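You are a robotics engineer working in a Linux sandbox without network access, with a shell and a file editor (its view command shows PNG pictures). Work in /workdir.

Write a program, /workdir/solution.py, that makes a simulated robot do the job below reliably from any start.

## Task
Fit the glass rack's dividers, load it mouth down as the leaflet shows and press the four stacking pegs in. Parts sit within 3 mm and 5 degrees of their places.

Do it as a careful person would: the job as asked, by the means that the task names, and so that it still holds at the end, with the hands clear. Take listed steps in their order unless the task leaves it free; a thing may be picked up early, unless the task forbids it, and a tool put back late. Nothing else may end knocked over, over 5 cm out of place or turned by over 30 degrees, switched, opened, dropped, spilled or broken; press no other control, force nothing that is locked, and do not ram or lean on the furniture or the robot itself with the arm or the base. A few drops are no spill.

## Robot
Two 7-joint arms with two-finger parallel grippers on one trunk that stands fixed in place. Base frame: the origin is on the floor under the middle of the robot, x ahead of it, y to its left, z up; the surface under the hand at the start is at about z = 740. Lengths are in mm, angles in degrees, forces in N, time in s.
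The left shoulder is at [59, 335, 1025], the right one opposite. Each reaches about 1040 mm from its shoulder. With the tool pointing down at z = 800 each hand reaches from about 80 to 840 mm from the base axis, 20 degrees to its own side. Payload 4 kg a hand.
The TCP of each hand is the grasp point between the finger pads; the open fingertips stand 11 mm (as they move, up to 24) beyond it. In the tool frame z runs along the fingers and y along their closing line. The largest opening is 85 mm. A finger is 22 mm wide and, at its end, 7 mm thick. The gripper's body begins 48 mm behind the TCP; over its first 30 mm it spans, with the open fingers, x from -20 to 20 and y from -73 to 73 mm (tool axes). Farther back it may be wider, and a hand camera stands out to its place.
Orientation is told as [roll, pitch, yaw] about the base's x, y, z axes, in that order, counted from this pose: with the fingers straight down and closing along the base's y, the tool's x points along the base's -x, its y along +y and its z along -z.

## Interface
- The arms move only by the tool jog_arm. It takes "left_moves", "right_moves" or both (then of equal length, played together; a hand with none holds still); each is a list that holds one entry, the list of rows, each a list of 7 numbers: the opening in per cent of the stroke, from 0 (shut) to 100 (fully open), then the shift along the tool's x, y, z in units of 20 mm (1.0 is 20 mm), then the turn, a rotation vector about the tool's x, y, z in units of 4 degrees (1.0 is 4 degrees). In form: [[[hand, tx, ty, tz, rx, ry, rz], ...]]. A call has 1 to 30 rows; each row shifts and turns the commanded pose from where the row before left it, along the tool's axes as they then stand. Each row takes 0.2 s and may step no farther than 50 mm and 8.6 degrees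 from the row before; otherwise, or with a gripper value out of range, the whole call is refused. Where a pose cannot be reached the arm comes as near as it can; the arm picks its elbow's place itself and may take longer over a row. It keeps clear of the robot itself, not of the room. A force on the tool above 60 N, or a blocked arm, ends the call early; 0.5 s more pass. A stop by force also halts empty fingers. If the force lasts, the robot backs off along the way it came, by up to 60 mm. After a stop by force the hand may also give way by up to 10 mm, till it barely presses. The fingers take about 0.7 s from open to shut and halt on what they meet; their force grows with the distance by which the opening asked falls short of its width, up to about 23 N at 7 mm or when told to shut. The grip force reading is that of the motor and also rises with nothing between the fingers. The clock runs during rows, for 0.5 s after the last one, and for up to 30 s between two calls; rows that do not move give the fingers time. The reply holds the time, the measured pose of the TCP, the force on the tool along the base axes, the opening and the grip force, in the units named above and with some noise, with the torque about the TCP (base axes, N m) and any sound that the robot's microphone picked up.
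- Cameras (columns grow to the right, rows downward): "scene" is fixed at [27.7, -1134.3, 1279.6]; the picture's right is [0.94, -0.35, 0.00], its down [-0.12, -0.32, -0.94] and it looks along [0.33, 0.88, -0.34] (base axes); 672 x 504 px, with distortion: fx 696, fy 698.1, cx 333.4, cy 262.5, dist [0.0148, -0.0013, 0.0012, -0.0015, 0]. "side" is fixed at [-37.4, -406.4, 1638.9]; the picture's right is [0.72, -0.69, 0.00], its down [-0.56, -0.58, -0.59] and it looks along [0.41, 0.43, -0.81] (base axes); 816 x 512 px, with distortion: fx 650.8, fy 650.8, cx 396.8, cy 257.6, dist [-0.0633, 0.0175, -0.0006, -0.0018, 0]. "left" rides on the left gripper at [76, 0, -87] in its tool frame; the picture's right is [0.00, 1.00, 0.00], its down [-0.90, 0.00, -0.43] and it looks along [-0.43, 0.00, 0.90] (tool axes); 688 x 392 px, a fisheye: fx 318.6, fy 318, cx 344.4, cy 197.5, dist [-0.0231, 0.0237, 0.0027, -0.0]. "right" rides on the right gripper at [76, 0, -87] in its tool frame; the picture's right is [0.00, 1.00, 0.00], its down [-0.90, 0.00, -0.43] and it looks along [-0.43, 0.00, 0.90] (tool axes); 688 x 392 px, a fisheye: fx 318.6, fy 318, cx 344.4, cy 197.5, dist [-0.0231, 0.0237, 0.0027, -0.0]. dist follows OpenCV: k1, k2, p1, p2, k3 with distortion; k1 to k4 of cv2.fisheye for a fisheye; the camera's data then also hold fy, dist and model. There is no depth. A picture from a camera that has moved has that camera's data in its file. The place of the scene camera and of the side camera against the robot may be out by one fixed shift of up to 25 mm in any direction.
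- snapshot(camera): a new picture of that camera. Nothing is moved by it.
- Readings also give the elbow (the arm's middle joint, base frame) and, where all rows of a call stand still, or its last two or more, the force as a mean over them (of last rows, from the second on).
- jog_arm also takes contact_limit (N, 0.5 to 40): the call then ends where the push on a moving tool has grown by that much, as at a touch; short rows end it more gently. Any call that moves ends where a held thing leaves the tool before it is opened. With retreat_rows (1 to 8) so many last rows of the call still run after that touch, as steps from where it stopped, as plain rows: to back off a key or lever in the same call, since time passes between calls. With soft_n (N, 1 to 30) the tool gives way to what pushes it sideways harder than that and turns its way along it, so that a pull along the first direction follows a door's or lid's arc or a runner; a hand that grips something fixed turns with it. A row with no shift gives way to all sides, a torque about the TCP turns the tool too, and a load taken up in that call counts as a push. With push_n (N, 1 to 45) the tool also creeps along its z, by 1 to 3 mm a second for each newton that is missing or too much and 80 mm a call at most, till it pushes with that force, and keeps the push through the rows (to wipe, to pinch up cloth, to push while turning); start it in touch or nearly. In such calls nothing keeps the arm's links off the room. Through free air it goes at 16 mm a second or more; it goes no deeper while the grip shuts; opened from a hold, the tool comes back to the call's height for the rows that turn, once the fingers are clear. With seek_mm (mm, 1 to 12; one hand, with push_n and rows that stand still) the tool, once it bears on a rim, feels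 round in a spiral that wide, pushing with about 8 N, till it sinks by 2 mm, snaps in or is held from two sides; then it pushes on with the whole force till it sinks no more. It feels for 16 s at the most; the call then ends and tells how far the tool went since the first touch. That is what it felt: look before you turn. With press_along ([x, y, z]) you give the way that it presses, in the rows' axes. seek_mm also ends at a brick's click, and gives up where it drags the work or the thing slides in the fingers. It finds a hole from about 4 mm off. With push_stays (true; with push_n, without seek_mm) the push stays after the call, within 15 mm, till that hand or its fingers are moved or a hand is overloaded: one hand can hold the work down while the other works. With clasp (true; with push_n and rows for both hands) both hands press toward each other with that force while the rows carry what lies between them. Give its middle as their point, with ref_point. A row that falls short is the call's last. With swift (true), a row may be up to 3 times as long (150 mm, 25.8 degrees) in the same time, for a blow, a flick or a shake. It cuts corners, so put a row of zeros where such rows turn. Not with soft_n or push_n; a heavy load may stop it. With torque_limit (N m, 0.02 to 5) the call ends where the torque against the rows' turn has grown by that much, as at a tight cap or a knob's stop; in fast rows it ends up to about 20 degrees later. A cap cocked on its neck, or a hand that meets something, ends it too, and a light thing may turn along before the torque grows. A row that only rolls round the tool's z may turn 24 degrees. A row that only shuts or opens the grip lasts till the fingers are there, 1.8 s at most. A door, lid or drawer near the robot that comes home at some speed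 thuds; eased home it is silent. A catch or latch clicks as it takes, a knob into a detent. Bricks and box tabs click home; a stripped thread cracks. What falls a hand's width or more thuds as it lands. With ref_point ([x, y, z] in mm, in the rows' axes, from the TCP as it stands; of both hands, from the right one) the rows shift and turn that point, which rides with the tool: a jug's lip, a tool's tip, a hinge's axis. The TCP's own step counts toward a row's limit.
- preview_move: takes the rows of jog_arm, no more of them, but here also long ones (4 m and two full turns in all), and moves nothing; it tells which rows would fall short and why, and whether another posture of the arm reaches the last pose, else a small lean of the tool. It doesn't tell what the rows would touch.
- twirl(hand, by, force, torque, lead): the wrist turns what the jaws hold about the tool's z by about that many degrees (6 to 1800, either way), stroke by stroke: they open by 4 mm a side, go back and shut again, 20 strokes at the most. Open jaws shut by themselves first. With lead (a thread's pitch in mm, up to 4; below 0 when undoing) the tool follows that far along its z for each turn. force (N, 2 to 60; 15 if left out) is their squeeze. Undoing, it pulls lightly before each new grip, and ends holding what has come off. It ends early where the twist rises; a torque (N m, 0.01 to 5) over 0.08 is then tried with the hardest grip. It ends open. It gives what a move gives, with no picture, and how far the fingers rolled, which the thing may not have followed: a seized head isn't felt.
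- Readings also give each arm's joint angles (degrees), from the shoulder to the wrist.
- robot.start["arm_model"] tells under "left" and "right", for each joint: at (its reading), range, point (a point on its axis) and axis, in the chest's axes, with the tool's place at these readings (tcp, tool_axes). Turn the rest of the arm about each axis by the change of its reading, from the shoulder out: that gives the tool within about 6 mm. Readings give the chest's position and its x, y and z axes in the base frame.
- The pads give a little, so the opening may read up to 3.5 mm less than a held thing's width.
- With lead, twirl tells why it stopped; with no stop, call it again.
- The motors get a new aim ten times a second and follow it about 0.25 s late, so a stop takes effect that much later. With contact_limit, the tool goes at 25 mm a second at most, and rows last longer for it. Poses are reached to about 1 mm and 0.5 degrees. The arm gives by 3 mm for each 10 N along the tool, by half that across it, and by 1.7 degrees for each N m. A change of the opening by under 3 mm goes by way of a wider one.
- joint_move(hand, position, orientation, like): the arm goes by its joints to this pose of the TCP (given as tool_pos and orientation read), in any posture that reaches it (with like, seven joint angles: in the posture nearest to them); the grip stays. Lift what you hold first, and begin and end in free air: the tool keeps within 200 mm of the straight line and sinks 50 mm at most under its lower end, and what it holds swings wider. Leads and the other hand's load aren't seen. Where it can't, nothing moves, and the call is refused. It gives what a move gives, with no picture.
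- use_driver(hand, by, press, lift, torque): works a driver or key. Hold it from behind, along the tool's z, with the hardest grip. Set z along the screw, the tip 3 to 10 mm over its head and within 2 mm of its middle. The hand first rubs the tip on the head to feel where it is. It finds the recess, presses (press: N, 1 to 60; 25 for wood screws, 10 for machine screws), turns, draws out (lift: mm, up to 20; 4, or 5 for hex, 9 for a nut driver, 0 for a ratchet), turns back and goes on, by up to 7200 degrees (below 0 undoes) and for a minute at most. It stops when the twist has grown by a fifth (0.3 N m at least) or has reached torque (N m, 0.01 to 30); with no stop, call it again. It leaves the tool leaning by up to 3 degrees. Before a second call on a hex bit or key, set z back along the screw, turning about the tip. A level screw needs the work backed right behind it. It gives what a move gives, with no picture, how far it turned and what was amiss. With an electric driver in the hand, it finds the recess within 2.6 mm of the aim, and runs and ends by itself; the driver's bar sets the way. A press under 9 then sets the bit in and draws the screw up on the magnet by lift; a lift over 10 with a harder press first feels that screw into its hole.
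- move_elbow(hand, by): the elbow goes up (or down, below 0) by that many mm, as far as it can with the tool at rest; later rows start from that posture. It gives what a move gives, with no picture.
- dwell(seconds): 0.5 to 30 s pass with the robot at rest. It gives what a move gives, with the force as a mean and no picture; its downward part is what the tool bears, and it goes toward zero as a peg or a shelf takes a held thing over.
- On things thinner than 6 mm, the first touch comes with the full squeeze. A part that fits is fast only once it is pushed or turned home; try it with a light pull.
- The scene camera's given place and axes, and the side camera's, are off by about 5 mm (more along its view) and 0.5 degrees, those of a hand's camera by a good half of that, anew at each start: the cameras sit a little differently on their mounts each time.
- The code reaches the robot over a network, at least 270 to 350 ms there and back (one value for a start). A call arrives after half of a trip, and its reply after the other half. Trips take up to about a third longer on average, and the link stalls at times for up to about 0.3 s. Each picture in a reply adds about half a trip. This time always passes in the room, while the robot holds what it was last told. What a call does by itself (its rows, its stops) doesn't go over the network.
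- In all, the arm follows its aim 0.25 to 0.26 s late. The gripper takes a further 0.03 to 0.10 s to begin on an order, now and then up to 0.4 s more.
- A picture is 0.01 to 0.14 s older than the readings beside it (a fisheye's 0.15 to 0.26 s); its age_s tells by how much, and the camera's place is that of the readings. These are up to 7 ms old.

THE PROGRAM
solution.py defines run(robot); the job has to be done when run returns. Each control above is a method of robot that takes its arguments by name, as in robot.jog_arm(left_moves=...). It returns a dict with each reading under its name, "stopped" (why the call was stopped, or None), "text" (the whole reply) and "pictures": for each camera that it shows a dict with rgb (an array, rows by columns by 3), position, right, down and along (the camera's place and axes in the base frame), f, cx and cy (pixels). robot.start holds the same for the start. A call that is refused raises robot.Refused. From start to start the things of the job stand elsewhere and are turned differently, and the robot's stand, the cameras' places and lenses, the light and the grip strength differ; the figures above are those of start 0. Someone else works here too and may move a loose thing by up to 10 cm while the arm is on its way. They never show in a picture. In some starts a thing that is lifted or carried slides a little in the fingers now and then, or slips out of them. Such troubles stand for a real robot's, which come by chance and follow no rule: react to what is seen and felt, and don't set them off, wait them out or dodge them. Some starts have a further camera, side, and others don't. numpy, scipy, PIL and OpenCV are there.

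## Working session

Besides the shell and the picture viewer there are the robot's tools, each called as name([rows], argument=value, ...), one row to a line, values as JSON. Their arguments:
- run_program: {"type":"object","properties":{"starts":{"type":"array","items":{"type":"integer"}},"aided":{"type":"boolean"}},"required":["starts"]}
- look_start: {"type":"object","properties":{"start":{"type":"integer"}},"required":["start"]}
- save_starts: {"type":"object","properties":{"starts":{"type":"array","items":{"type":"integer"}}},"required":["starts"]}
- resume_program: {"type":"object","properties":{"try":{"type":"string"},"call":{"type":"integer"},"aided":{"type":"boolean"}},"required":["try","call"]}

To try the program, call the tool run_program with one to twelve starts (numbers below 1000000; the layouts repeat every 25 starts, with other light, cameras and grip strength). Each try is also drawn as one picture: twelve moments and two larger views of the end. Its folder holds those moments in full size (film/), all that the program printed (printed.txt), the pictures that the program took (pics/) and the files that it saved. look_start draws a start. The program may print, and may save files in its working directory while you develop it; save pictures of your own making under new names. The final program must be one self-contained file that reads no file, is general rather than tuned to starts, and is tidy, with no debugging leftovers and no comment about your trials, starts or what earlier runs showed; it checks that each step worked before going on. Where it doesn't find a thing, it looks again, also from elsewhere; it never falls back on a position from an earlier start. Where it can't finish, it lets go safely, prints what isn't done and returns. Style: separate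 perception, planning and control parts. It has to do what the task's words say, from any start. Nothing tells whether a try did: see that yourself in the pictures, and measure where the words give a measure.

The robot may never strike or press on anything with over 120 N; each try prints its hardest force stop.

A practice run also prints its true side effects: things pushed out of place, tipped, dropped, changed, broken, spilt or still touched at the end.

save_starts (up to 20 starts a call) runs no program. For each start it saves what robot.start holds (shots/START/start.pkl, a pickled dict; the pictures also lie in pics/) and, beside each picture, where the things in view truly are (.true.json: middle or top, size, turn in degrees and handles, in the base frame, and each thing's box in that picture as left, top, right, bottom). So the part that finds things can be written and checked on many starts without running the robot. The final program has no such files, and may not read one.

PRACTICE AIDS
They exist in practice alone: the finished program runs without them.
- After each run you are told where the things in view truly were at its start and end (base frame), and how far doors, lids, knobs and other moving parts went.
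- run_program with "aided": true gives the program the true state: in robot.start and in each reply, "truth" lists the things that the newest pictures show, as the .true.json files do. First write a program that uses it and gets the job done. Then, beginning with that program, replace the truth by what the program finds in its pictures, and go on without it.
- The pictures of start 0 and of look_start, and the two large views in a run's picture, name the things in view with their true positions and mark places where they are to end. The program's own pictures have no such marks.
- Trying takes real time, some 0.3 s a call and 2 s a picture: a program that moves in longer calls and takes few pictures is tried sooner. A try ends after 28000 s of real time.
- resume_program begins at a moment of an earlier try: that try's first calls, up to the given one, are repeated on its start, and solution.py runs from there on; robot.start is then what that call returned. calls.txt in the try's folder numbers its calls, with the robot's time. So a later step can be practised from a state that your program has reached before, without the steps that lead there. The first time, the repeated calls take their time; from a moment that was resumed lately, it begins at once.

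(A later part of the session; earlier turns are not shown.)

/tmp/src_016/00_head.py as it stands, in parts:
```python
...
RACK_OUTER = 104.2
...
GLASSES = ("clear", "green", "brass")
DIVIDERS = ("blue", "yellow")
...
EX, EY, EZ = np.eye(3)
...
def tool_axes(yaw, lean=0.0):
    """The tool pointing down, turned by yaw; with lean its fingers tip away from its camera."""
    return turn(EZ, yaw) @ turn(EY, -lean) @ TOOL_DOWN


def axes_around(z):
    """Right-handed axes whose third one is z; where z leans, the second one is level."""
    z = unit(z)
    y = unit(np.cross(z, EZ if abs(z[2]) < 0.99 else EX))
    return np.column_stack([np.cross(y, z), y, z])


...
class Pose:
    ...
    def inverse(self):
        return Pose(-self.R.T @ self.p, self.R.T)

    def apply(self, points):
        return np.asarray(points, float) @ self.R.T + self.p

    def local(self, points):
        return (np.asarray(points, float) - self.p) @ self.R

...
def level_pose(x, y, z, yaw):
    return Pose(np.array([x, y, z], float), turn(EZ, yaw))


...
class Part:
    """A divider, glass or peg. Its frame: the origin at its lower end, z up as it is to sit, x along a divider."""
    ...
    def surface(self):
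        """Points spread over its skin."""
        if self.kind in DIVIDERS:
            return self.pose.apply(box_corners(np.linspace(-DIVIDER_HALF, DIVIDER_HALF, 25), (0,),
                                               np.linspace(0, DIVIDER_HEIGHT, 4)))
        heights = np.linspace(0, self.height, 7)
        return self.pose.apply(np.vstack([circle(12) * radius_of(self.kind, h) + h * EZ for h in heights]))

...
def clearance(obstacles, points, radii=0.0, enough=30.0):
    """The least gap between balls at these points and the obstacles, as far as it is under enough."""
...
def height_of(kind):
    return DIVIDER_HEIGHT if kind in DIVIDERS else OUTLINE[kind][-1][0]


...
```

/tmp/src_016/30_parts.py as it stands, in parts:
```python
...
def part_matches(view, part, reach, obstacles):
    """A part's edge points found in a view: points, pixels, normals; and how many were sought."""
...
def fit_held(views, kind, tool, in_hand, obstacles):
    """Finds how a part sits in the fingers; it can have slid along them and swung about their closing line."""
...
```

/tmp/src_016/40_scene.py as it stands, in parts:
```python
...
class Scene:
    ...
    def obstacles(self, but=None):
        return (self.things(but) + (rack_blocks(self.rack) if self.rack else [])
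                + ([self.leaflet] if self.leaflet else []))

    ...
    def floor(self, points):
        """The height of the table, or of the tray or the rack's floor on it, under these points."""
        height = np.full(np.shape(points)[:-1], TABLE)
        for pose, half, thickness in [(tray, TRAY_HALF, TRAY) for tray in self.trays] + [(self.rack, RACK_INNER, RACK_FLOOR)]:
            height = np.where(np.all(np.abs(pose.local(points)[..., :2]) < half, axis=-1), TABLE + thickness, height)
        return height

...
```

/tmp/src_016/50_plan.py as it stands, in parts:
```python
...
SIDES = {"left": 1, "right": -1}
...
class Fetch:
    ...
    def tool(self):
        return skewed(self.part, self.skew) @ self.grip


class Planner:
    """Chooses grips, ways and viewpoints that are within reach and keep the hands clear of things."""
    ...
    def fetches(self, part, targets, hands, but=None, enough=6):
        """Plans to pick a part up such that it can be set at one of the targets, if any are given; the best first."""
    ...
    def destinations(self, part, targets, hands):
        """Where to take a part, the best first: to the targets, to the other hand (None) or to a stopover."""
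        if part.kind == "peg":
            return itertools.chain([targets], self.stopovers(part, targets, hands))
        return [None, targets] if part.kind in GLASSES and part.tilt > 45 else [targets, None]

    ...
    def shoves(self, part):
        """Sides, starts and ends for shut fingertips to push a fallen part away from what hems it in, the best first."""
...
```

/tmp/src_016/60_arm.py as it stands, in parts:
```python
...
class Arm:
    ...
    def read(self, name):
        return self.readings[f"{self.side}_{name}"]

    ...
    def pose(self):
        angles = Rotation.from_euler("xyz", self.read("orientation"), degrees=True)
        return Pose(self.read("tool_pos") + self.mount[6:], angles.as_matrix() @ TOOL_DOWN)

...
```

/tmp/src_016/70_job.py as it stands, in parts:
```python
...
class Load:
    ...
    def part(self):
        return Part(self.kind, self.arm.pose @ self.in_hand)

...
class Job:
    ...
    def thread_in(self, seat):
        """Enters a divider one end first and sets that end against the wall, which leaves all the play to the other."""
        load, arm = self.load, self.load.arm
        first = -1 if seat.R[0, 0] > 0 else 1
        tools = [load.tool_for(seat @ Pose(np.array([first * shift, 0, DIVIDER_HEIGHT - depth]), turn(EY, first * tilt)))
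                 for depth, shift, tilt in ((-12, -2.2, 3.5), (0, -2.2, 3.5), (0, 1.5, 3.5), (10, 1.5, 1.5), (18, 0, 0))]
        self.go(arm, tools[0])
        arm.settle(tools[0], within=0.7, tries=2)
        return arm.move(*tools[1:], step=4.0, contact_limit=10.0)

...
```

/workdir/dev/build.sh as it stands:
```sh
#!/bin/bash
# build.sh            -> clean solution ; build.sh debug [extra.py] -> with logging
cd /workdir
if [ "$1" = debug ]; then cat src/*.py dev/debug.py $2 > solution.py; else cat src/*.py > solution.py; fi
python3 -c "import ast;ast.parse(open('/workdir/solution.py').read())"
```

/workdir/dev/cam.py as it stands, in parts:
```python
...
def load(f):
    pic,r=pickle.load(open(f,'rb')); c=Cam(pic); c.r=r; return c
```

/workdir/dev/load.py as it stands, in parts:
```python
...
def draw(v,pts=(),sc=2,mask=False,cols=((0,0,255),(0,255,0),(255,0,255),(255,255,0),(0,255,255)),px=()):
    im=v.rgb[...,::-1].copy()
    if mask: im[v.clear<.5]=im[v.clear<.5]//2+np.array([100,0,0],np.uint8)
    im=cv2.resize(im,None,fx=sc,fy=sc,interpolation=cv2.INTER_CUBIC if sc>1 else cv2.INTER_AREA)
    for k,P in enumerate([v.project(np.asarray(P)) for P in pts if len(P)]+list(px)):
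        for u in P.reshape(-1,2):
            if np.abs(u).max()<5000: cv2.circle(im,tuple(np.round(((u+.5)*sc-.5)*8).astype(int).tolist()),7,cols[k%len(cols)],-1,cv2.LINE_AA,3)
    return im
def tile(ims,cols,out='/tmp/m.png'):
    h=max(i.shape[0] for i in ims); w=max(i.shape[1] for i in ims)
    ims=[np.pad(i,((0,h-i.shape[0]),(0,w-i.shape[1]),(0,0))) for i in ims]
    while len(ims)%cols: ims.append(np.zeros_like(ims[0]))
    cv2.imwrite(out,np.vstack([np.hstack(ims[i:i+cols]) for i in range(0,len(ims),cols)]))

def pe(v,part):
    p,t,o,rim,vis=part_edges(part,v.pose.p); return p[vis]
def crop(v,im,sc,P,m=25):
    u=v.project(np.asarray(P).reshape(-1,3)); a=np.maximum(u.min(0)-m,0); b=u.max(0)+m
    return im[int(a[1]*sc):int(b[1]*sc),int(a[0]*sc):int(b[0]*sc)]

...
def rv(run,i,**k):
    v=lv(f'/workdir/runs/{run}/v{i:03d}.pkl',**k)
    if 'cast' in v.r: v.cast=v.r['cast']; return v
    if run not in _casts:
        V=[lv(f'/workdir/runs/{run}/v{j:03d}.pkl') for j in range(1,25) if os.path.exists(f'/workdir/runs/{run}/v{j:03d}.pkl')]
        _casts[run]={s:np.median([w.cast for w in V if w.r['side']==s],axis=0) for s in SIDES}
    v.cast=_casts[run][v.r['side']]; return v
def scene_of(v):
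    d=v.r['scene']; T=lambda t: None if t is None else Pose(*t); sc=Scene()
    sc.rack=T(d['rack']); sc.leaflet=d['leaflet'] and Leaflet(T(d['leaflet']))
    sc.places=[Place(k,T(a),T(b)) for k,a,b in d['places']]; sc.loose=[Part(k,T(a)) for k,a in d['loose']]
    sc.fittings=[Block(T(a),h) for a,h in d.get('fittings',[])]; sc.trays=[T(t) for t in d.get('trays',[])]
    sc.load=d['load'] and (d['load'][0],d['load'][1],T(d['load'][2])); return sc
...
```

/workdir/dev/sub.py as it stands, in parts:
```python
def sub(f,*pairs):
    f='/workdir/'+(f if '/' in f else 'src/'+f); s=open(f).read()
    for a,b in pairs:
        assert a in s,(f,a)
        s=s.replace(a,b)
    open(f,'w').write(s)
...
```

```bash
cd /workdir; cat > /tmp/a.py <<'E'
exec(open('/workdir/dev/load.py').read())
V=[rv('017_start157',i) for i in (27,28)]
S=scene_of(V[0]); side,kind,ih=S.load; tool=V[0].tool
print(ih.p)
for vs in (V,V[:1],V[1:]):
    h=fit_held(vs,kind,tool,ih,S.obstacles()); print(h.pose.p,h.axis,h.fit)
P=Part(kind,tool@ih); ims=[]
for v in V:
    pts,pix,nor,n=part_matches(v,P,4,S.obstacles())
    im=draw(v,[pe(v,P)],sc=3,px=[pix]); ims.append(crop(v,im,3,P.surface(),30))
tile(ims,2)
E
python3 /tmp/a.py
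```

```text
[ 0.2  -0.07 51.6 ]
[-1.4   0.07 52.29] [-0.01  0.01 -1.  ] 0.7216494845360825
[-0.67  0.15 52.44] [ 0.01  0.   -1.  ] 0.525
[-1.98 -0.09 52.54] [-0.01  0.   -1.  ] 0.7741935483870968
```

View /tmp/m.png

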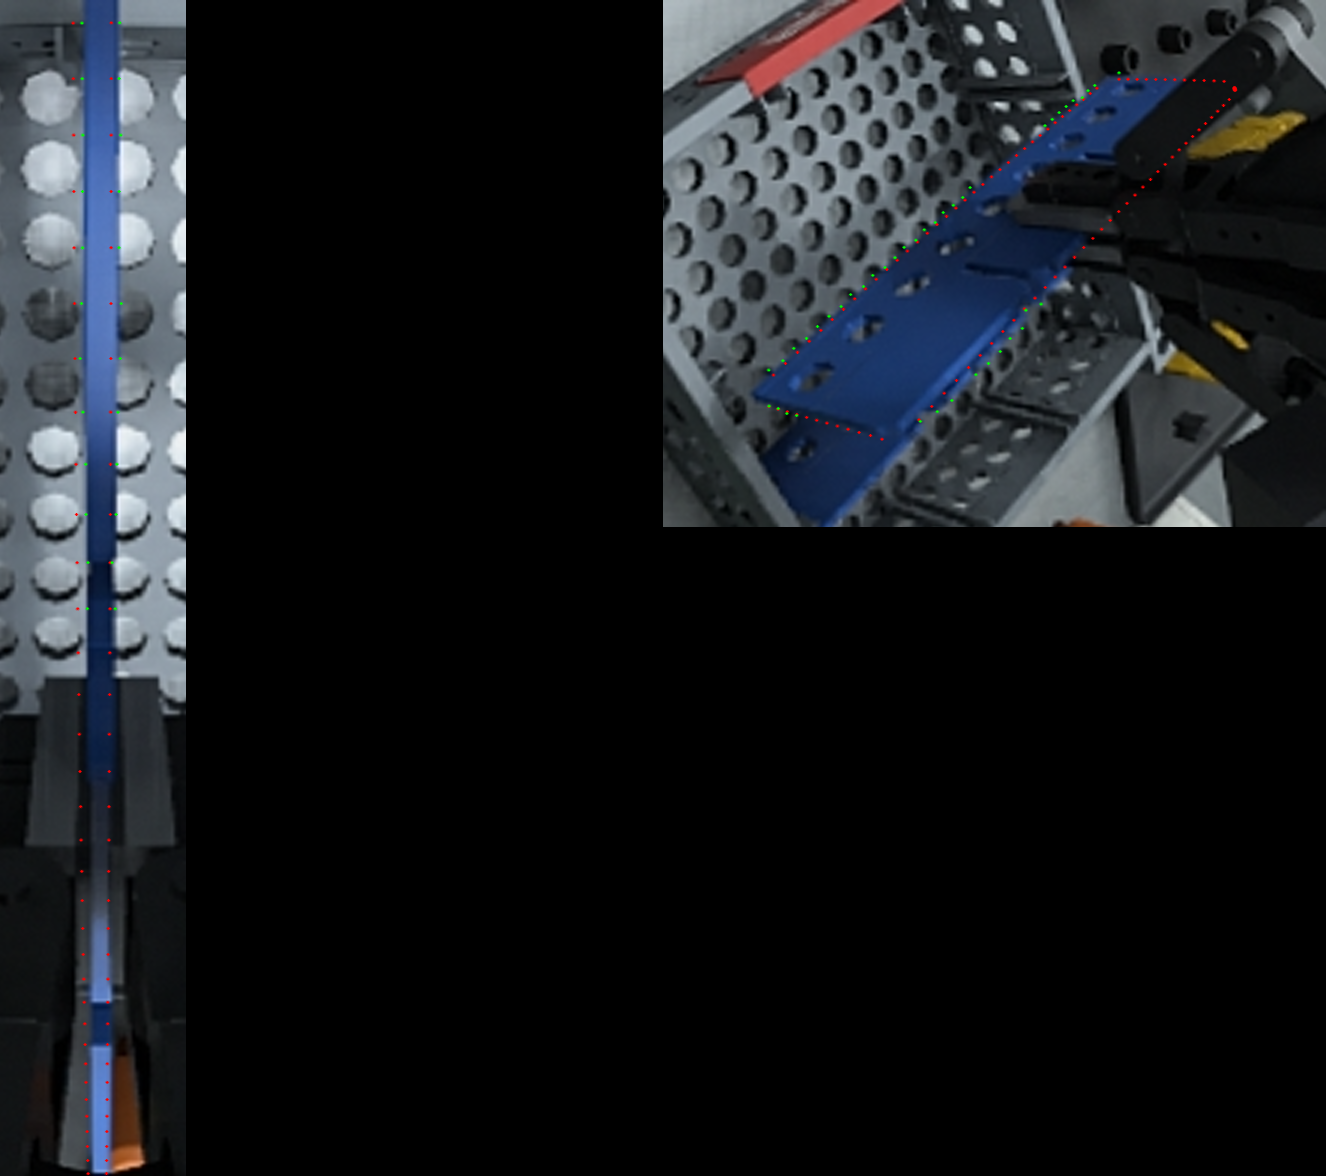

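```bash
cd /workdir; cat dev/drops.py; cat dev/sub.py; sed -n 60,235p src/50_plan.py
```

```text
# ---- development only: forced drops
_DROP_KINDS,_DROP_P,_ROWS,_STOP_AFTER=GLASSES,0.3,(8,13),13
_armed=[None]; _rng=[None]; _dropped=set()
_tu=Job.take_up
def _tu2(self,arm,kind,pose,awkward):
    _tu(self,arm,kind,pose,awkward)
    if _rng[0] is None: _rng[0]=np.random.default_rng(int(abs(self.scene.rack.p[0]*1e4)))
    n=sum(bool(p.filled) for p in self.scene.places)
    if kind in _DROP_KINDS and n not in _dropped and not awkward:
        _dropped.add(n)
        if _rng[0].random()<_DROP_P: _armed[0]=(arm,int(_rng[0].integers(*_ROWS)))
Job.take_up=_tu2
_j3=Arm._jog
def _jog3(self,poses,**o):
    if not (_armed[0] and _armed[0][0] is self and len(poses)>_armed[0][1] and not o): return _j3(self,poses,**o)
    k=_armed[0][1]; _armed[0]=None; poses=poses[:k+2]; rows=self._rows(poses)
    for r in rows[k-1:]: r[0]=min(100,(self.opening+9)/0.85)
    self._note(self.robot.jog_arm(**{f"{self.side}_moves":[rows]})); _calls[0]+=1
    self.aim=poses[-1]; self.asked=0; log('!! FORCED DROP row',k,poses[k-1].p)
    _j3(self,[raised(self.aim,10),raised(self.aim,20)]*1)
    self.readings['stopped']='the held thing left the tool'
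Arm._jog=_jog3
_fn=Job.fill_next
class _Done(Exception): pass
def _fn2(self):
    if sum(bool(p.filled) for p in self.scene.places)>=_STOP_AFTER: raise _Done
    return _fn(self)
Job.fill_next=_fn2
_do=Job.do
def _do2(self):
    try: _do(self)
    except _Done: pass
Job.do=_do2
def sub(f,*pairs):
    f='/workdir/'+(f if '/' in f else 'src/'+f); s=open(f).read()
    for a,b in pairs:
        assert a in s,(f,a)
        s=s.replace(a,b)
    open(f,'w').write(s)
def between(f,a,b,new):
    f='/workdir/'+(f if '/' in f else 'src/'+f); s=open(f).read(); i=s.index(a); j=s.index(b,i) if b else len(s)
    open(f,'w').write(s[:i]+new+s[j:])
    """The turns about its upright that leave a part looking the same."""
    return [level_pose(0, 0, 0, yaw) for yaw in range(0, 360, 180 if kind in DIVIDERS else 15)]


def divider_grips(tilt):
    """Pinches on a divider's upper edge; if it has fallen, also on its lower edge and across its face."""
    for lean, along in itertools.product((0, 15, -15, 30, -30), (-10, 0, 10, -17, 17, -52, 52, -66, 66, -80, 80, -89, 89)):
        yield abs(lean) + 0.3 * abs(along + 6), tool_axes(0, lean), [along, 0, 40], 12
    if tilt >= 20:
        for lean, along in itertools.product((0, 30, -30), (-66, 66, 0)):
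            yield 80 + abs(lean), turn(EX, 180) @ tool_axes(0, lean), [along, 0, 14], 12
        for sign, along in itertools.product((1, -1), (-55, 55, -80, 80, -20, 20, 0)):
            for cost, past, roll in ((65, 7, 0), (95, 1.8, 0), (90, 8.5, 14), (90, 8.5, -14), (110, 14, 28), (110, 14, -28)):
                yield cost + 0.2 * abs(abs(along) - 55), turn(EX, sign * 90 + roll), [along, 0, DIVIDER_HEIGHT / 2], past


def glass_grips(kind, tilt):
    """Grips across a glass near its closed end; if it has fallen, also near its mouth, so as to hand it over."""
    for lean in range(-165, 181, 15):
        if abs(lean) <= (45 if tilt < 20 else 60):
            yield abs(lean), tool_axes(0, lean), [0, 0, 68 if abs(lean) <= 45 else height_of(kind) - 20], 12
        if tilt >= 20 and abs(lean) >= 60:
            for height, past in itertools.product((28, 16), (12, 6)):
                cost = 0.6 * abs(abs(lean) - min(tilt, 135)) + 28 - height + 3 * (12 - past)
                yield cost, tool_axes(0, lean), [0, 0, height], past


def peg_grips(tilt):
    """Grips across a peg's head; for one that lies they end short of the table, and some go from end to end."""
    if tilt < 60:
        yield from ((abs(lean), tool_axes(0, lean), [0, 0, 37], 12) for lean in range(-45, 46, 15))
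        return
    for lean, sign in itertools.product(range(30, 151, 15), (1, -1)):
        cos, sin = np.cos(np.radians(lean)), np.sin(np.radians(lean))
        cost = 25 + 0.4 * min(abs(lean - 55), abs(lean - 100) + 10) + 20 * cos ** 6
        for extra, height, depth in ((0, 37, 7.5), (45, 28, 3.5)):
            past = (depth - 11 * abs(cos)) / sin
            yield cost + extra, tool_axes(0, sign * lean), [0, 0, height - 0.5 * (12 - past) * cos], past
    for sign, (aside, past) in itertools.product((1, -1), ((0, 7.5), (2, 5.3), (-2, 5.3), (5.7, 5.3), (-5.7, 5.3))):
        yield 60 + abs(aside), turn(EX, sign * 90), [aside, 0, height_of("peg") / 2], past


def grips_for(kind, tilt):
    """Ways to hold a part, the best first: their cost, and the tool's pose in the part's frame.

    They are listed as cost, the tool's axes, a point of the part and how far the fingertips go past it.
    """
    rows = divider_grips(tilt) if kind in DIVIDERS else peg_grips(tilt) if kind == "peg" else glass_grips(kind, tilt)
    grips = [(cost, Pose(np.array(point, float), R), past) for cost, R, point, past in rows]
    return [(cost, backed(grip, fingertip(grip_width(kind, grip.inverse())) - past))
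            for cost, grip, past in sorted(grips, key=lambda row: row[0])]


def taking_grips(kind, in_hand):
    """The grips with which the other hand can take over a part that is held in this way, each with its cost."""
    giver = hand_balls(round(grip_width(kind, in_hand)))
    centres = in_hand.inverse().apply(giver[:, :3])
    for (cost, grip), spin in itertools.product(grips_for(kind, 0), turns_of(kind)[::1 if kind in DIVIDERS else 2]):
        taker = hand_balls(round(grip_width(kind, grip.inverse()) + FINGER_PLAY))
        if np.min(cdist(centres, (spin @ grip).apply(taker[:, :3])) - taker[:, 3] - giver[:, 3:]) > 12:
            yield cost, spin @ grip


def skewed(part, by):
    """A part's pose once closing fingers have swung it round on the table by so many degrees."""
    return Pose(part.middle, turn(EZ, by)) @ part.pose.shifted(-part.middle)


@dataclass
class Fetch:
    """A plan to pick a part up: which hand holds it how, and where it could then go."""
    cost: float
    side: str
    part: Part
    grip: Pose
    skew: float
    opening: float
    end: Pose

    @property
    def tool(self):
        return skewed(self.part, self.skew) @ self.grip


class Planner:
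    """Chooses grips, ways and viewpoints that are within reach and keep the hands clear of things."""

    def __init__(self, scene, start):
        self.scene = scene
        self.shoulder, self.bones = {}, {}
        chest = Pose(np.array(start["chest position"], float), np.array(start["chest axes"], float).T)
        for side in SIDES:
            model = start["arm_model"][side]
            shoulder, elbow, wrist = np.array(model["point"], float)[[1, 3, 5]]
            self.shoulder[side] = chest.apply(shoulder)
            self.bones[side] = np.linalg.norm([elbow - shoulder, wrist - elbow, model["tcp"] - wrist], axis=1)
        self.random = np.random.default_rng(0)
        self.daring = 0.0

    def whim(self):
        """A random cost that makes plans differ after setbacks."""
        return self.daring * self.random.random()

    def spare(self, side, tool):
        """How far a pose is from the nearest of the arm's limits, in mm or thirds of a degree; the elbow may swing."""
        (upper, fore, hand), sign = self.bones[side], SIDES[side]
        arm = backed(tool, hand).p - self.shoulder[side]
        length = np.linalg.norm(arm)
        stretch = min(upper + fore - 8 - length, 0.4 * (length - 270))
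        if stretch < 0:
            return stretch
        along, ahead = arm / length, (upper ** 2 - fore ** 2 + length ** 2) / (2 * length)
        up = unit(EZ - along[2] * along)
        swings = np.cos(ELBOW_SWINGS) * up + sign * np.sin(ELBOW_SWINGS) * np.cross(up, along)
        forearm = unit(arm - ahead * along - np.sqrt(upper ** 2 - ahead ** 2) * swings) @ tool.R
        bend = np.degrees(np.arccos(forearm[:, 2]))
        yaw = sign * hand_angles(side, tool.R)[2]
        roll = yaw + wrap(sign * np.degrees(np.arctan2(-forearm[:, 1], -forearm[:, 0])) - yaw)
        lift = np.degrees(np.arcsin(along[2]) + np.arccos(ahead / upper))
        wrist = np.minimum.reduce([112 - bend, 0.5 * (bend - 8), roll - 3, 357 - roll]).max()
        return min(stretch, 3 * min(wrist, 92 - lift, yaw + 42, 305 - yaw))

    def strain(self, side, *tools):
        """0 where the arm reaches all these poses at ease, more near its limits, infinite beyond them."""
        spare = min(self.spare(side, tool) for tool in tools)
        return np.inf if spare < 0 else max(0.0, 0.4 * (36 - spare))

    @staticmethod
    def room(tools, opening, obstacles, floor=TABLE + TRAY_RIM):
        """The hand's least clearance in these poses; its fingertips may go down to the floor."""
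        balls = hand_balls(round(opening))
        lowest = np.where(balls[:, 2] > -15, floor, TABLE + TRAY_RIM + 4) + balls[:, 3]
        least = 10.0
        for tool in tools:
            points = tool.apply(balls[:, :3])
            if (points[:, 2] < lowest).any():
                return -1.0
            for group in (balls[:, 2] > -60, balls[:, 2] <= -60):
                least = clearance(obstacles, points[group], balls[group, 3], least)
            if least < 0:
                break
        return least

    def pick_room(self, part, tool, opening, but=None):
        """The least clearance while the hand comes down on a part, closes on it and lifts it."""
        obstacles, floor = self.scene.obstacles(but or part) + self.scene.fittings, finger_floor(part)
        width = grip_width(part.kind, tool.inverse() @ part.pose)
        least = self.room([backed(tool, by) for by in (0, 20, LOW_HOVER, HIGH_HOVER)], opening, obstacles, floor)
        for closing, lifts in (((opening + width) / 2, (0,)), (width, (0, 20, LOW_HOVER, HIGH_HOVER))):
            if least > 0:
                least = min(least, self.room([raised(tool, by) for by in lifts], closing, obstacles, floor - 0.5))
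        return least

    def best_few(self, options, room_of, count=3):
        """Of (cost, *rest) options the few cheapest, a lack of room counted in; those without room are left out."""
        kept = []
        for cost, *rest in sorted((option for option in options if np.isfinite(option[0])), key=lambda o: o[0]):
            if len(kept) >= count and cost > kept[count - 1][0]:
                break
            room = room_of(*rest)
            if room > 1.0:
                kept = sorted(kept + [(cost + 60 / room - 6, *rest)], key=lambda option: option[0])
        return kept[:count]

    def turn_cost(self, side, a, b):
        return 0.06 * np.abs(hand_angles(side, a.R) - hand_angles(side, b.R)).sum() + self.whim()

    def seats(self, side, kind, in_hand, targets, coming_from, but=None):
        """Ways to set a held part at one of the targets: cost, the target's index and the part's pose there."""
        options, rise = [], entry_height(kind)
        loose = [part for part in self.scene.loose if part is not but]
        for index, target in enumerate(targets):
            if clearance(loose, Part(kind, target).surface()) < -1:
                continue
            near_first = 0.03 * (500 - np.linalg.norm(target.p[:2] - self.shoulder[side][:2]))
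            for spin in turns_of(kind):
```

```bash
cd /workdir; python3 - <<'E'
exec(open('dev/sub.py').read())
sub('70_job.py',("((-12, -2.2, 3.5), (0, -2.2, 3.5), (0, 1.5, 3.5), (10, 1.5, 1.5), (18, 0, 0))","((-12, -3, 3.5), (0, -3, 3.5), (0, 3, 3.5), (10, 3, 1.5), (18, 0, 0))"))
E
cat > /tmp/a.py <<'E'
exec(open('/workdir/dev/load.py').read())
S=pickle.load(open('/tmp/sc60.pkl','rb'))
print(type(S))
E
python3 /tmp/a.py; cat src/40_scene.py
```

```text
<class '__main__.Scene'>


# ---- What is known of the scene

SEARCH_ORDER = ("green", "brass", "blue", "yellow", "peg", "clear")


@dataclass(eq=False)
class Place:
    """Where a part belongs and, once it is there, how it truly sits; both in the rack's frame."""
    kind: str
    pose: Pose
    filled: Pose = None
    pressed: bool = False

    def error(self, part):
        """How far a part is off the place: sideways and upward in mm, and its turn in degrees."""
        shift = part.middle - Part(self.kind, self.pose).middle
        twist = wrap(part.pose.yaw - self.pose.yaw, 180) if self.kind in DIVIDERS else 0.0
        return np.hypot(*shift[:2]), shift[2], np.hypot(part.tilt, twist)

    def holds(self, part):
        aside, up, turned = self.error(part)
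        if self.kind == "peg":
            return self.pressed and part.fit > FAINT_FIT and aside < 3 and up < 4.5 and turned < 6
        return part.fit > FAINT_FIT and aside < 2.4 and up < 2.6 and turned < 3.5

    def stands_proud(self, part):
        aside, up, turned = self.error(part)
        entered = part.fit > FAINT_FIT and aside < 4 and turned < 12
        return entered and (self.kind == "peg" or (self.kind in DIVIDERS and up > 1))

    @property
    def done(self):
        return bool(self.filled) and self.holds(Part(self.kind, self.filled, 1.0))


def rack_places(plan):
    """All places in the order of the leaflet's steps."""
    places = [Place("blue", level_pose(x, 0, RACK_FLOOR, 90)) for x in (GUIDE, -GUIDE)]
    places += [Place("yellow", level_pose(0, y, RACK_FLOOR, 0)) for y in (GUIDE, -GUIDE)]
    places += [Place(kind, level_pose(*cell, RACK_FLOOR, 0)) for kind in GLASSES for cell in plan if plan[cell] == kind]
    return places + [Place("peg", level_pose(x, y, RACK_TOP - PIN, 0)) for x in (POST, -POST) for y in (POST, -POST)]


class Scene:
    """The rack, the leaflet and the parts, kept up to date from the pictures."""

    def __init__(self):
        self.rack = None
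        self.leaflet = None
        self.trays = []
        self.fittings = []
        self.places = []
        self.loose = []
        self.mirages = []

    def seated(self, but=None):
        return [Part(place.kind, self.rack @ place.filled) for place in self.places if place.filled and place is not but]

    def things(self, but=None):
        return [part for part in self.loose if part is not but] + self.seated(but)

    def obstacles(self, but=None):
        return (self.things(but) + (rack_blocks(self.rack) if self.rack else [])
                + ([self.leaflet] if self.leaflet else []))

    def missing(self, kind):
        return COUNT[kind] - sum(part.kind == kind for part in self.things())

    def floor(self, points):
        """The height of the table, or of the tray or the rack's floor on it, under these points."""
        height = np.full(np.shape(points)[:-1], TABLE)
        for pose, half, thickness in [(tray, TRAY_HALF, TRAY) for tray in self.trays] + [(self.rack, RACK_INNER, RACK_FLOOR)]:
            height = np.where(np.all(np.abs(pose.local(points)[..., :2]) < half, axis=-1), TABLE + thickness, height)
        return height

    def find_trays(self, views):
        """Finds the trays round the dividers and the glasses that are known; the blue dividers tell the way round."""
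        feet = {kind: [part.pose.p for part in self.loose if part.kind == kind] for kind in COUNT}
        self.trays, self.fittings = [], []
        if feet["blue"] and feet["yellow"]:
            blue, yellow = (np.mean(feet[kind], axis=0) for kind in DIVIDERS)
            row = level_pose(*(blue + yellow)[:2] / 2, TABLE, heading(blue - yellow))
            self.trays.append(find_tray(views, [row @ level_pose(-np.mean(TRAY_SLOTS), 0, 0, 0)]))
            self.fittings += tray_blocks(self.trays[-1], fitted=True)
        if feet["green"] and feet["brass"]:
            x, y, _ = np.median(feet["green"] + feet["brass"], axis=0)
            yaw = self.trays[0].yaw if self.trays else 0
            self.trays.append(find_tray(views, [level_pose(x, y, TABLE, yaw + more) for more in (0, 90)]))
            self.fittings += tray_blocks(self.trays[-1], fitted=False)

    def over_rack(self, point, margin=0.0):
        return np.abs(self.rack.local(point)[:2]).max() < RACK_OUTER + margin

    def follow_rack(self, views, hiding=()):
        """Finds the rack where it was, or else wherever it has been moved to; tells whether it did."""
        def fitted(rack, reaches):
            carried = [Part(place.kind, rack @ place.filled) for place in self.places if place.filled]
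            return fit_rack(views, rack, self.loose + carried + list(hiding), reaches)

        rack, share = fitted(self.rack, (3, 2, 2))
        if share < SURE_RACK_FIT:
            moved = [fitted(guess, (9, 6, 4, 2.5, 2)) for guess in (self.rack, search_known_rack(views, self.rack))]
            rack, share = max([(rack, share + 0.03), *moved], key=lambda fit: fit[1])
        if share > RACK_FIT:
            self.rack = rack
        return share > RACK_FIT

    def refit(self, views, part):
        return refit(views, part, self.floor, self.obstacles(but=part))

    def has_room(self, part):
        inner = part.middle + 0.6 * (part.surface() - part.middle)
        if part.kind in GLASSES and part.tilt < 10:
            inner = inner[inner[:, 2] > part.middle[2] - 1]
        spots = [(thing.kind, thing.middle) for thing in self.things()] + self.mirages
        return (clearance(self.obstacles(), inner) > -1.0
                and all(kind != part.kind or np.linalg.norm(spot - part.middle) > 10 for kind, spot in spots))

    def admit(self, views, found):
        """Takes up the found parts that fit well; one too many of a kind has to fit clearly better than another."""
        for part in sorted(found, key=lambda p: -p.fit):
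            known = [each for each in self.loose if each.kind == part.kind]
            rival = min(known, key=lambda p: p.fit) if known and self.missing(part.kind) <= 0 else None
            if (rival or self.missing(part.kind) > 0) and self.has_room(part):
                part = self.refit(views, part)
                if part.fit > max(GOOD_FIT, rival.fit + 0.1 if rival else 0):
                    self.loose = [each for each in self.loose if each is not rival] + [part]

    def discover(self, views, kind, centre, reach):
        """Looks near the centre for parts of a kind that stand or lie, unless all of them are surely known."""
        if self.missing(kind) <= 0 and all(part.fit > DOUBTFUL_FIT for part in self.loose if part.kind == kind):
            return
        taken = self.obstacles()
        found = find_standing(views, kind, centre, reach, self.floor, taken)
        if kind == "peg" or (kind in GLASSES and np.max(reach) < 260
                             and sum(p.fit > SURE_FIT and self.has_room(p) for p in found) < self.missing(kind)):
            found += find_lying(views, kind, centre, reach, self.floor, taken)
        self.admit(views, found)

    def examine(self, views, kind, centre):
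        """Looks for a part at the centre that may have come to rest in any pose."""
        taken = self.obstacles()
        tumbled = find_tumbled(views, kind, centre, taken)
        tumbled.fit -= 0.08
        level = find_standing(views, kind, centre, 50.0, self.floor, taken)
        self.admit(views, [self.refit(views, part) for part in level] + [tumbled])

    def recheck(self, views, centre, reach):
        """Looks whether the loose parts near the centre are still there, and where those that aren't have gone."""
        for part in list(self.loose):
            if part.distance(centre) > reach or not in_sight(views, part, self.obstacles(but=part)):
                continue
            seen = self.refit(views, part)
            if seen.fit > GOOD_FIT:
                part.pose, part.fit = seen.pose, seen.fit
            else:
                self.loose.remove(part)
        for kind in SEARCH_ORDER:
            self.discover(views, kind, centre, reach + 20)

    def measure(self, views, place):
        """The part that sits at a place as the views show it, in the rack's frame."""
        guess = Part(place.kind, self.rack @ (place.filled or place.pose))
        spread = (1, 1, 1.5, 0.3, 0.7, 0.7) if place.kind in DIVIDERS else (4, 4, 1, 0.7, 0.7, 0)
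        if place.kind == "peg":
            spread = (0.7, 0.7, 4, 1.5, 1.5, 0)
        others = self.obstacles(but=place)
        part = max((fit_part(views, guess, spread, Pose(guess.middle, guess.pose.R), others, reaches)
                    for reaches in ((3, 2.5, 2), (10, 6, 4, 2.5, 2))), key=lambda p: p.fit)
        return Part(part.kind, self.rack.inverse() @ part.pose, part.fit)
```

```bash
cd /workdir; cat > /tmp/a.py <<'E'
exec(open('/workdir/dev/load.py').read())
import copy
rng=np.random.default_rng(1)
tot=dict(n=0,fetch=0,shove=0)
for trial in range(16):
    L=int(rng.integers(0,12)); S=pickle.load(open(f'/tmp/sc{50+L}.pkl','rb'))
    st=pickle.load(open(f'/workdir/shots/{L}/start.pkl','rb')); P=Planner(S,st)
    kind=GLASSES[trial%3]
    S.loose=[p for p in S.loose if p.kind not in DIVIDERS]
    for pl in S.places:
        if pl.kind in DIVIDERS: pl.filled=pl.pose
    q=int(rng.integers(4)); fr=S.rack@level_pose(0,0,0,90*q)
    mid=fr.apply([RACK_OUTER+27+rng.uniform(0,6),rng.uniform(-50,50),0]); mid[2]=S.floor(mid)+24
    ax=fr.R@EY*rng.choice([-1,1]); part=Part(kind,Pose(mid-ax*height_of(kind)/2,axes_around(ax)),1.0)
    if clearance(S.obstacles()+S.fittings,part.surface())<-1.5: continue
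    S.loose.append(part); hands={s:Pose(np.array([445.,450*g,1030]),tool_axes(0)) for s,g in SIDES.items()}
    tg=[S.rack@pl.pose for pl in S.places if pl.kind==kind]
    t=time.time(); f=[len(P.fetches(part,g,hands)) for g in P.destinations(part,tg,hands)]
    sh=P.shoves(part)
    print(L,kind,mid.round(),(fr.R@EX).round(1),f,len(sh),sh and (S.rack.inverse()@Pose(sh[0][1].p,np.eye(3))).p.round(),sh and (fr.local(sh[0][2].p)-fr.local(sh[0][1].p)).round(),round(time.time()-t,1))
E
python3 /tmp/a.py
```

```text
5 clear [430. -15. 764.] [-1.  0.  0.] [0, 0] 0 [] [] 4.6
11 green [384. -21. 764.] [-1. -0.  0.] [0, 0] 0 [] [] 4.4
3 brass [510. 191. 764.] [0. 1. 0.] [0, 0] 0 [] [] 3.5
9 clear [555. -67. 764.] [ 0. -1.  0.] [0, 0] 0 [] [] 4.9
1 green [597. 134. 764.] [-0.  1.  0.] [0, 0] 0 [] [] 4.3
4 brass [ 613. -225.  764.] [ 0.2 -1.   0. ] [0, 0] 0 [] [] 2.9
0 clear [280. -41. 764.] [-1.   0.1  0. ] [0, 0] 0 [] [] 4.2
11 green [382.  34. 764.] [-1. -0.  0.] [0, 0] 0 [] [] 4.4
8 brass [328. 122. 764.] [-1.   0.2  0. ] [0, 0] 4 [131. -59.  36.] [11. 54.  0.] 4.3
1 clear [549. 136. 764.] [-0.  1.  0.] [0, 0] 4 [ 59. 136.  36.] [ 0. 55.  0.] 3.9
9 green [529. -66. 764.] [ 0. -1.  0.] [0, 0] 4 [  67. -133.   36.] [ -1. -55.   0.] 5.5Traceback (most recent call last):
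  File "/tmp/a.py", line 6, in <module>
    L=int(rng.integers(0,12)); S=pickle.load(open(f'/tmp/sc{50+L}.pkl','rb'))
                                             ~~~~^^^^^^^^^^^^^^^^^^^^^^^^^^^
FileNotFoundError: [Errno 2] No such file or directory: '/tmp/sc52.pkl'
```

```bash
cd /workdir; grep -h "slipped out" runs/01[0-37]_start*/log.txt | sed 's/.*: the //' | sort | uniq -c; ls -d runs/01[0-37]_start* | wc -l; sed -i "s/^_DROP_KINDS.*/_DROP_KINDS,_DROP_P,_ROWS,_STOP_AFTER=('peg',),0.45,(4,14),99/" dev/drops.py; dev/build.sh debug dev/drops.py
```

```text
      1 blue divider slipped out of the fingers
      7 brass measure slipped out of the fingers
      3 green beaker slipped out of the fingers
      2 stacking peg slipped out of the fingers
      3 tasting glass slipped out of the fingers
      4 yellow divider slipped out of the fingers
52
```

run_program(starts=[182,37,38,39,40,41,42,175])

```text
start 182: the program ran to its end; ended at 2488 s after 1378 calls; force stops 0; side effects: none; picture: runs/019_start182/film.png
truly, at the start (base frame, mm): 
truly, at the end (base frame, mm): glass rack middle [429.0, -44.0, 770.0], turned -79.0 degrees; blue divider middle [396.0, -50.0, 773.0], turned -80.0 degrees; yellow divider middle [423.0, -11.0, 773.0], turned -169.0 degrees; blue divider middle [461.0, -38.0, 773.0], turned -80.0 degrees; yellow divider middle [435.0, -76.0, 773.0], turned -169.0 degrees; brass measure middle [352.0, 9.0, 784.0], turned 79.0 degrees; brass measure middle [376.0, -121.0, 784.0], turned 86.0 degrees; brass measure middle [364.0, -56.0, 784.0], turned 85.0 degrees; green beaker middle [429.0, -44.0, 787.0], turned 85.0 degrees; green beaker middle [417.0, 22.0, 787.0], turned 55.0 degrees; green beaker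 middle [441.0, -109.0, 787.0], turned 85.0 degrees; tasting glass middle [481.0, 34.0, 790.0], turned 85.0 degrees; tasting glass middle [493.0, -32.0, 790.0], turned 86.0 degrees; tasting glass middle [506.0, -96.0, 790.0], turned 85.0 degrees; stacking peg middle [515.0, 82.0, 815.0], turned -36.0 degrees; stacking peg middle [343.0, -170.0, 815.0], turned -102.0 degrees
Stopped: no stacking peg was found where a hand can take it.
Not done: 1 of 4 of the kind 'stacking peg' not seen in place.

start 37: the program ran to its end; ended at 2172 s after 1269 calls; force stops 0; side effects: crate peg2 on the floor; picture: runs/019_start37/film.png
truly, at the start (base frame, mm): 
truly, at the end (base frame, mm): glass rack middle [445.0, -6.0, 770.0], turned 6.0 degrees; blue divider middle [441.0, 26.0, 773.0], turned -174.0 degrees; yellow divider middle [412.0, -10.0, 773.0], turned -84.0 degrees; blue divider middle [448.0, -39.0, 773.0], turned -174.0 degrees; yellow divider middle [477.0, -3.0, 773.0], turned -84.0 degrees; brass measure middle [518.0, -66.0, 784.0], turned 158.0 degrees; brass measure middle [387.0, -79.0, 784.0], turned 66.0 degrees; brass measure middle [452.0, -72.0, 784.0], turned 96.0 degrees; green beaker middle [379.0, -14.0, 787.0], turned 66.0 degrees; green beaker middle [511.0, 0.0, 787.0], turned 127.0 degrees; green beaker middle [446.0, -6.0, 787.0], turned 81.0 degrees; tasting glass middle [503.0, 66.0, 790.0], turned 96.0 degrees; tasting glass middle [373.0, 52.0, 790.0], turned 51.0 degrees; tasting glass middle [438.0, 58.0, 790.0], turned 96.0 degrees; stacking peg middle [564.0, -102.0, 815.0], turned -5.0 degrees; stacking peg middle [349.0, -125.0, 815.0], turned 159.0 degrees
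Stopped: no stacking peg was found where a hand can take it.
Not done: 1 of 4 of the kind 'stacking peg' not seen in place.

start 38: the program ran to its end; ended at 681 s after 339 calls; force stops 0; side effects: none; picture: runs/019_start38/film.png
truly, at the start (base frame, mm): 
truly, at the end (base frame, mm): 
Stopped: no blue divider was found where a hand can take it.
Not done: 1 of 2 of the kind 'blue divider' not seen in place.
Not done: 2 of 2 of the kind 'yellow divider' not seen in place.
Not done: 3 of 3 of the kind 'tasting glass' not seen in place.
Not done: 3 of 3 of the kind 'green beaker' not seen in place.
Not done: 3 of 3 of the kind 'brass measure' not seen in place.
Not done: 4 of 4 of the kind 'stacking peg' not seen in place.

start 39: the program ran to its end; ended at 1331 s after 737 calls; force stops 0; side effects: none; picture: runs/019_start39/film.png
truly, at the start (base frame, mm): glass rack middle [468.0, -39.0, 770.0], turned -90.0 degrees; blue divider middle [640.0, 241.0, 771.0], turned -91.0 degrees; yellow divider middle [585.0, 241.0, 771.0], turned -91.0 degrees; blue divider middle [530.0, 242.0, 771.0], turned -91.0 degrees; yellow divider middle [475.0, 243.0, 771.0], turned -91.0 degrees; brass measure middle [608.0, -266.0, 782.0], turned 89.0 degrees; brass measure middle [505.0, -430.0, 782.0], turned 89.0 degrees; brass measure middle [406.0, -346.0, 782.0], turned 89.0 degrees; green beaker middle [606.0, -349.0, 785.0], turned 89.0 degrees; green beaker middle [508.0, -264.0, 785.0], turned 89.0 degrees; green beaker middle [405.0, -429.0, 785.0], turned 89.0 degrees; tasting glass middle [408.0, -263.0, 788.0], turned 89.0 degrees; tasting glass middle [506.0, -347.0, 788.0], turned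 89.0 degrees; tasting glass middle [605.0, -432.0, 788.0], turned 89.0 degrees; stacking peg middle [358.0, 184.0, 771.0], turned 149.0 degrees; stacking peg middle [504.0, 201.0, 771.0], turned -71.0 degrees
truly, at the end (base frame, mm): glass rack middle [468.0, -42.0, 770.0], turned -91.0 degrees; blue divider middle [435.0, -42.0, 773.0], turned -91.0 degrees; yellow divider middle [469.0, -10.0, 773.0], turned 0.0 degrees; blue divider middle [501.0, -43.0, 773.0], turned -90.0 degrees; yellow divider middle [468.0, -76.0, 773.0], turned -1.0 degrees; brass measure middle [403.0, 23.0, 784.0], turned 119.0 degrees; brass measure middle [402.0, -108.0, 784.0], turned 58.0 degrees; brass measure middle [402.0, -42.0, 784.0], turned 88.0 degrees; green beaker middle [467.0, -42.0, 787.0], turned 88.0 degrees; green beaker middle [468.0, 24.0, 787.0], turned 88.0 degrees; green beaker middle [467.0, -108.0, 787.0], turned 58.0 degrees; tasting glass middle [534.0, 23.0, 790.0], turned 43.0 degrees; tasting glass middle [534.0, -42.0, 790.0], turned 89.0 degrees; tasting glass middle [534.0, -108.0, 790.0], turned 28.0 degrees; stacking peg middle [577.0, 65.0, 815.0], turned 148.0 degrees; stacking peg middle [359.0, -149.0, 815.0], turned -70.0 degrees
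Stopped: no stacking peg was found where a hand can take it.
Not done: 1 of 4 of the kind 'stacking peg' not seen in place.

start 40: the program ran to its end; ended at 1093 s after 654 calls; force stops 0; side effects: none; picture: runs/019_start40/film.png
truly, at the start (base frame, mm): glass rack middle [397.0, 53.0, 770.0], turned -90.0 degrees; blue divider middle [571.0, 348.0, 771.0], turned -94.0 degrees; yellow divider middle [516.0, 352.0, 771.0], turned -94.0 degrees; blue divider middle [461.0, 356.0, 771.0], turned -94.0 degrees; yellow divider middle [407.0, 360.0, 771.0], turned -94.0 degrees; brass measure middle [509.0, -156.0, 782.0], turned 86.0 degrees; brass measure middle [397.0, -314.0, 782.0], turned 86.0 degrees; brass measure middle [303.0, -224.0, 782.0], turned 86.0 degrees; green beaker middle [503.0, -239.0, 785.0], turned 86.0 degrees; green beaker middle [409.0, -149.0, 785.0], turned 86.0 degrees; green beaker middle [297.0, -307.0, 785.0], turned 86.0 degrees; tasting glass middle [309.0, -141.0, 788.0], turned 86.0 degrees; tasting glass middle [403.0, -231.0, 788.0], turned 86.0 degrees; tasting glass middle [497.0, -322.0, 788.0], turned 86.0 degrees; stacking peg middle [216.0, 423.0, 767.0], turned 38.0 degrees; stacking peg middle [501.0, 226.0, 771.0], turned -116.0 degrees
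truly, at the end (base frame, mm): glass rack middle [396.0, 53.0, 770.0], turned -90.0 degrees; blue divider middle [364.0, 53.0, 773.0], turned -90.0 degrees; yellow divider middle [397.0, 85.0, 773.0], turned -180.0 degrees; blue divider middle [430.0, 53.0, 773.0], turned -90.0 degrees; yellow divider middle [397.0, 20.0, 773.0], turned -180.0 degrees; brass measure middle [331.0, 117.0, 784.0], turned 56.0 degrees; brass measure middle [332.0, -14.0, 784.0], turned 86.0 degrees; brass measure middle [330.0, 52.0, 784.0], turned 86.0 degrees; green beaker middle [396.0, 51.0, 787.0], turned 86.0 degrees; green beaker middle [397.0, 118.0, 787.0], turned 86.0 degrees; green beaker middle [397.0, -14.0, 787.0], turned 71.0 degrees; tasting glass middle [463.0, 119.0, 790.0], turned 41.0 degrees; tasting glass middle [462.0, 53.0, 790.0], turned 86.0 degrees; tasting glass middle [463.0, -12.0, 790.0], turned 86.0 degrees; stacking peg middle [289.0, -56.0, 815.0], turned 27.0 degrees; stacking peg middle [505.0, -55.0, 815.0], turned -131.0 degrees

start 41: the program ran to its end; ended at 915 s after 540 calls; force stops 0; side effects: none; picture: runs/019_start41/film.png
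truly, at the start (base frame, mm): 
truly, at the end (base frame, mm): glass rack middle [414.0, -31.0, 770.0], turned -178.0 degrees; blue divider middle [413.0, 2.0, 773.0], turned -178.0 degrees; yellow divider middle [382.0, -33.0, 773.0], turned -88.0 degrees; blue divider middle [416.0, -64.0, 773.0], turned 2.0 degrees; yellow divider middle [448.0, -30.0, 773.0], turned -88.0 degrees; brass measure middle [479.0, 37.0, 784.0], turned 92.0 degrees; brass measure middle [346.0, 34.0, 784.0], turned 93.0 degrees; brass measure middle [412.0, 36.0, 784.0], turned 92.0 degrees; green beaker middle [414.0, -30.0, 787.0], turned 92.0 degrees; green beaker middle [481.0, -27.0, 787.0], turned 92.0 degrees; green beaker middle [348.0, -33.0, 787.0], turned 92.0 degrees; tasting glass middle [483.0, -94.0, 790.0], turned 46.0 degrees; tasting glass middle [350.0, -98.0, 790.0], turned 46.0 degrees; tasting glass middle [416.0, -97.0, 790.0], turned 93.0 degrees; stacking peg middle [519.0, 81.0, 815.0], turned 91.0 degrees; stacking peg middle [303.0, 74.0, 815.0], turned 30.0 degrees

start 42: the program ran to its end; ended at 1038 s after 626 calls; force stops 0; side effects: none; picture: runs/019_start42/film.png
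truly, at the start (base frame, mm): 
truly, at the end (base frame, mm): glass rack middle [456.0, -14.0, 770.0], turned -90.0 degrees; blue divider middle [424.0, -14.0, 773.0], turned -90.0 degrees; yellow divider middle [457.0, 18.0, 773.0], turned 0.0 degrees; blue divider middle [490.0, -15.0, 773.0], turned -90.0 degrees; yellow divider middle [457.0, -48.0, 773.0], turned 0.0 degrees; brass measure middle [390.0, 52.0, 784.0], turned 91.0 degrees; brass measure middle [390.0, -80.0, 784.0], turned 105.0 degrees; brass measure middle [390.0, -15.0, 784.0], turned 90.0 degrees; green beaker middle [456.0, -15.0, 787.0], turned 89.0 degrees; green beaker middle [457.0, 52.0, 787.0], turned 90.0 degrees; green beaker middle [457.0, -81.0, 787.0], turned 90.0 degrees; tasting glass middle [522.0, 52.0, 790.0], turned 91.0 degrees; tasting glass middle [522.0, -14.0, 790.0], turned 91.0 degrees; tasting glass middle [522.0, -81.0, 790.0], turned 90.0 degrees; stacking peg middle [349.0, -122.0, 815.0], turned -155.0 degrees; stacking peg middle [349.0, 94.0, 815.0], turned 108.0 degrees

start 175: the program ran to its end; ended at 1001 s after 607 calls; force stops 0; side effects: none; picture: runs/019_start175/film.png
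truly, at the start (base frame, mm): 
truly, at the end (base frame, mm): glass rack middle [421.0, -8.0, 770.0], turned -7.0 degrees; blue divider middle [425.0, 25.0, 773.0], turned -7.0 degrees; yellow divider middle [388.0, -4.0, 773.0], turned -97.0 degrees; blue divider middle [417.0, -41.0, 773.0], turned -7.0 degrees; yellow divider middle [454.0, -12.0, 773.0], turned -97.0 degrees; brass measure middle [478.0, -81.0, 784.0], turned 83.0 degrees; brass measure middle [347.0, -66.0, 784.0], turned 83.0 degrees; brass measure middle [413.0, -74.0, 784.0], turned 83.0 degrees; green beaker middle [421.0, -8.0, 787.0], turned 83.0 degrees; green beaker middle [487.0, -16.0, 787.0], turned 83.0 degrees; green beaker middle [355.0, -1.0, 787.0], turned 84.0 degrees; tasting glass middle [495.0, 50.0, 790.0], turned 83.0 degrees; tasting glass middle [429.0, 58.0, 790.0], turned 98.0 degrees; tasting glass middle [363.0, 64.0, 790.0], turned 98.0 degrees; stacking peg middle [301.0, -103.0, 815.0], turned -169.0 degrees; stacking peg middle [326.0, 111.0, 815.0], turned -71.0 degrees
```

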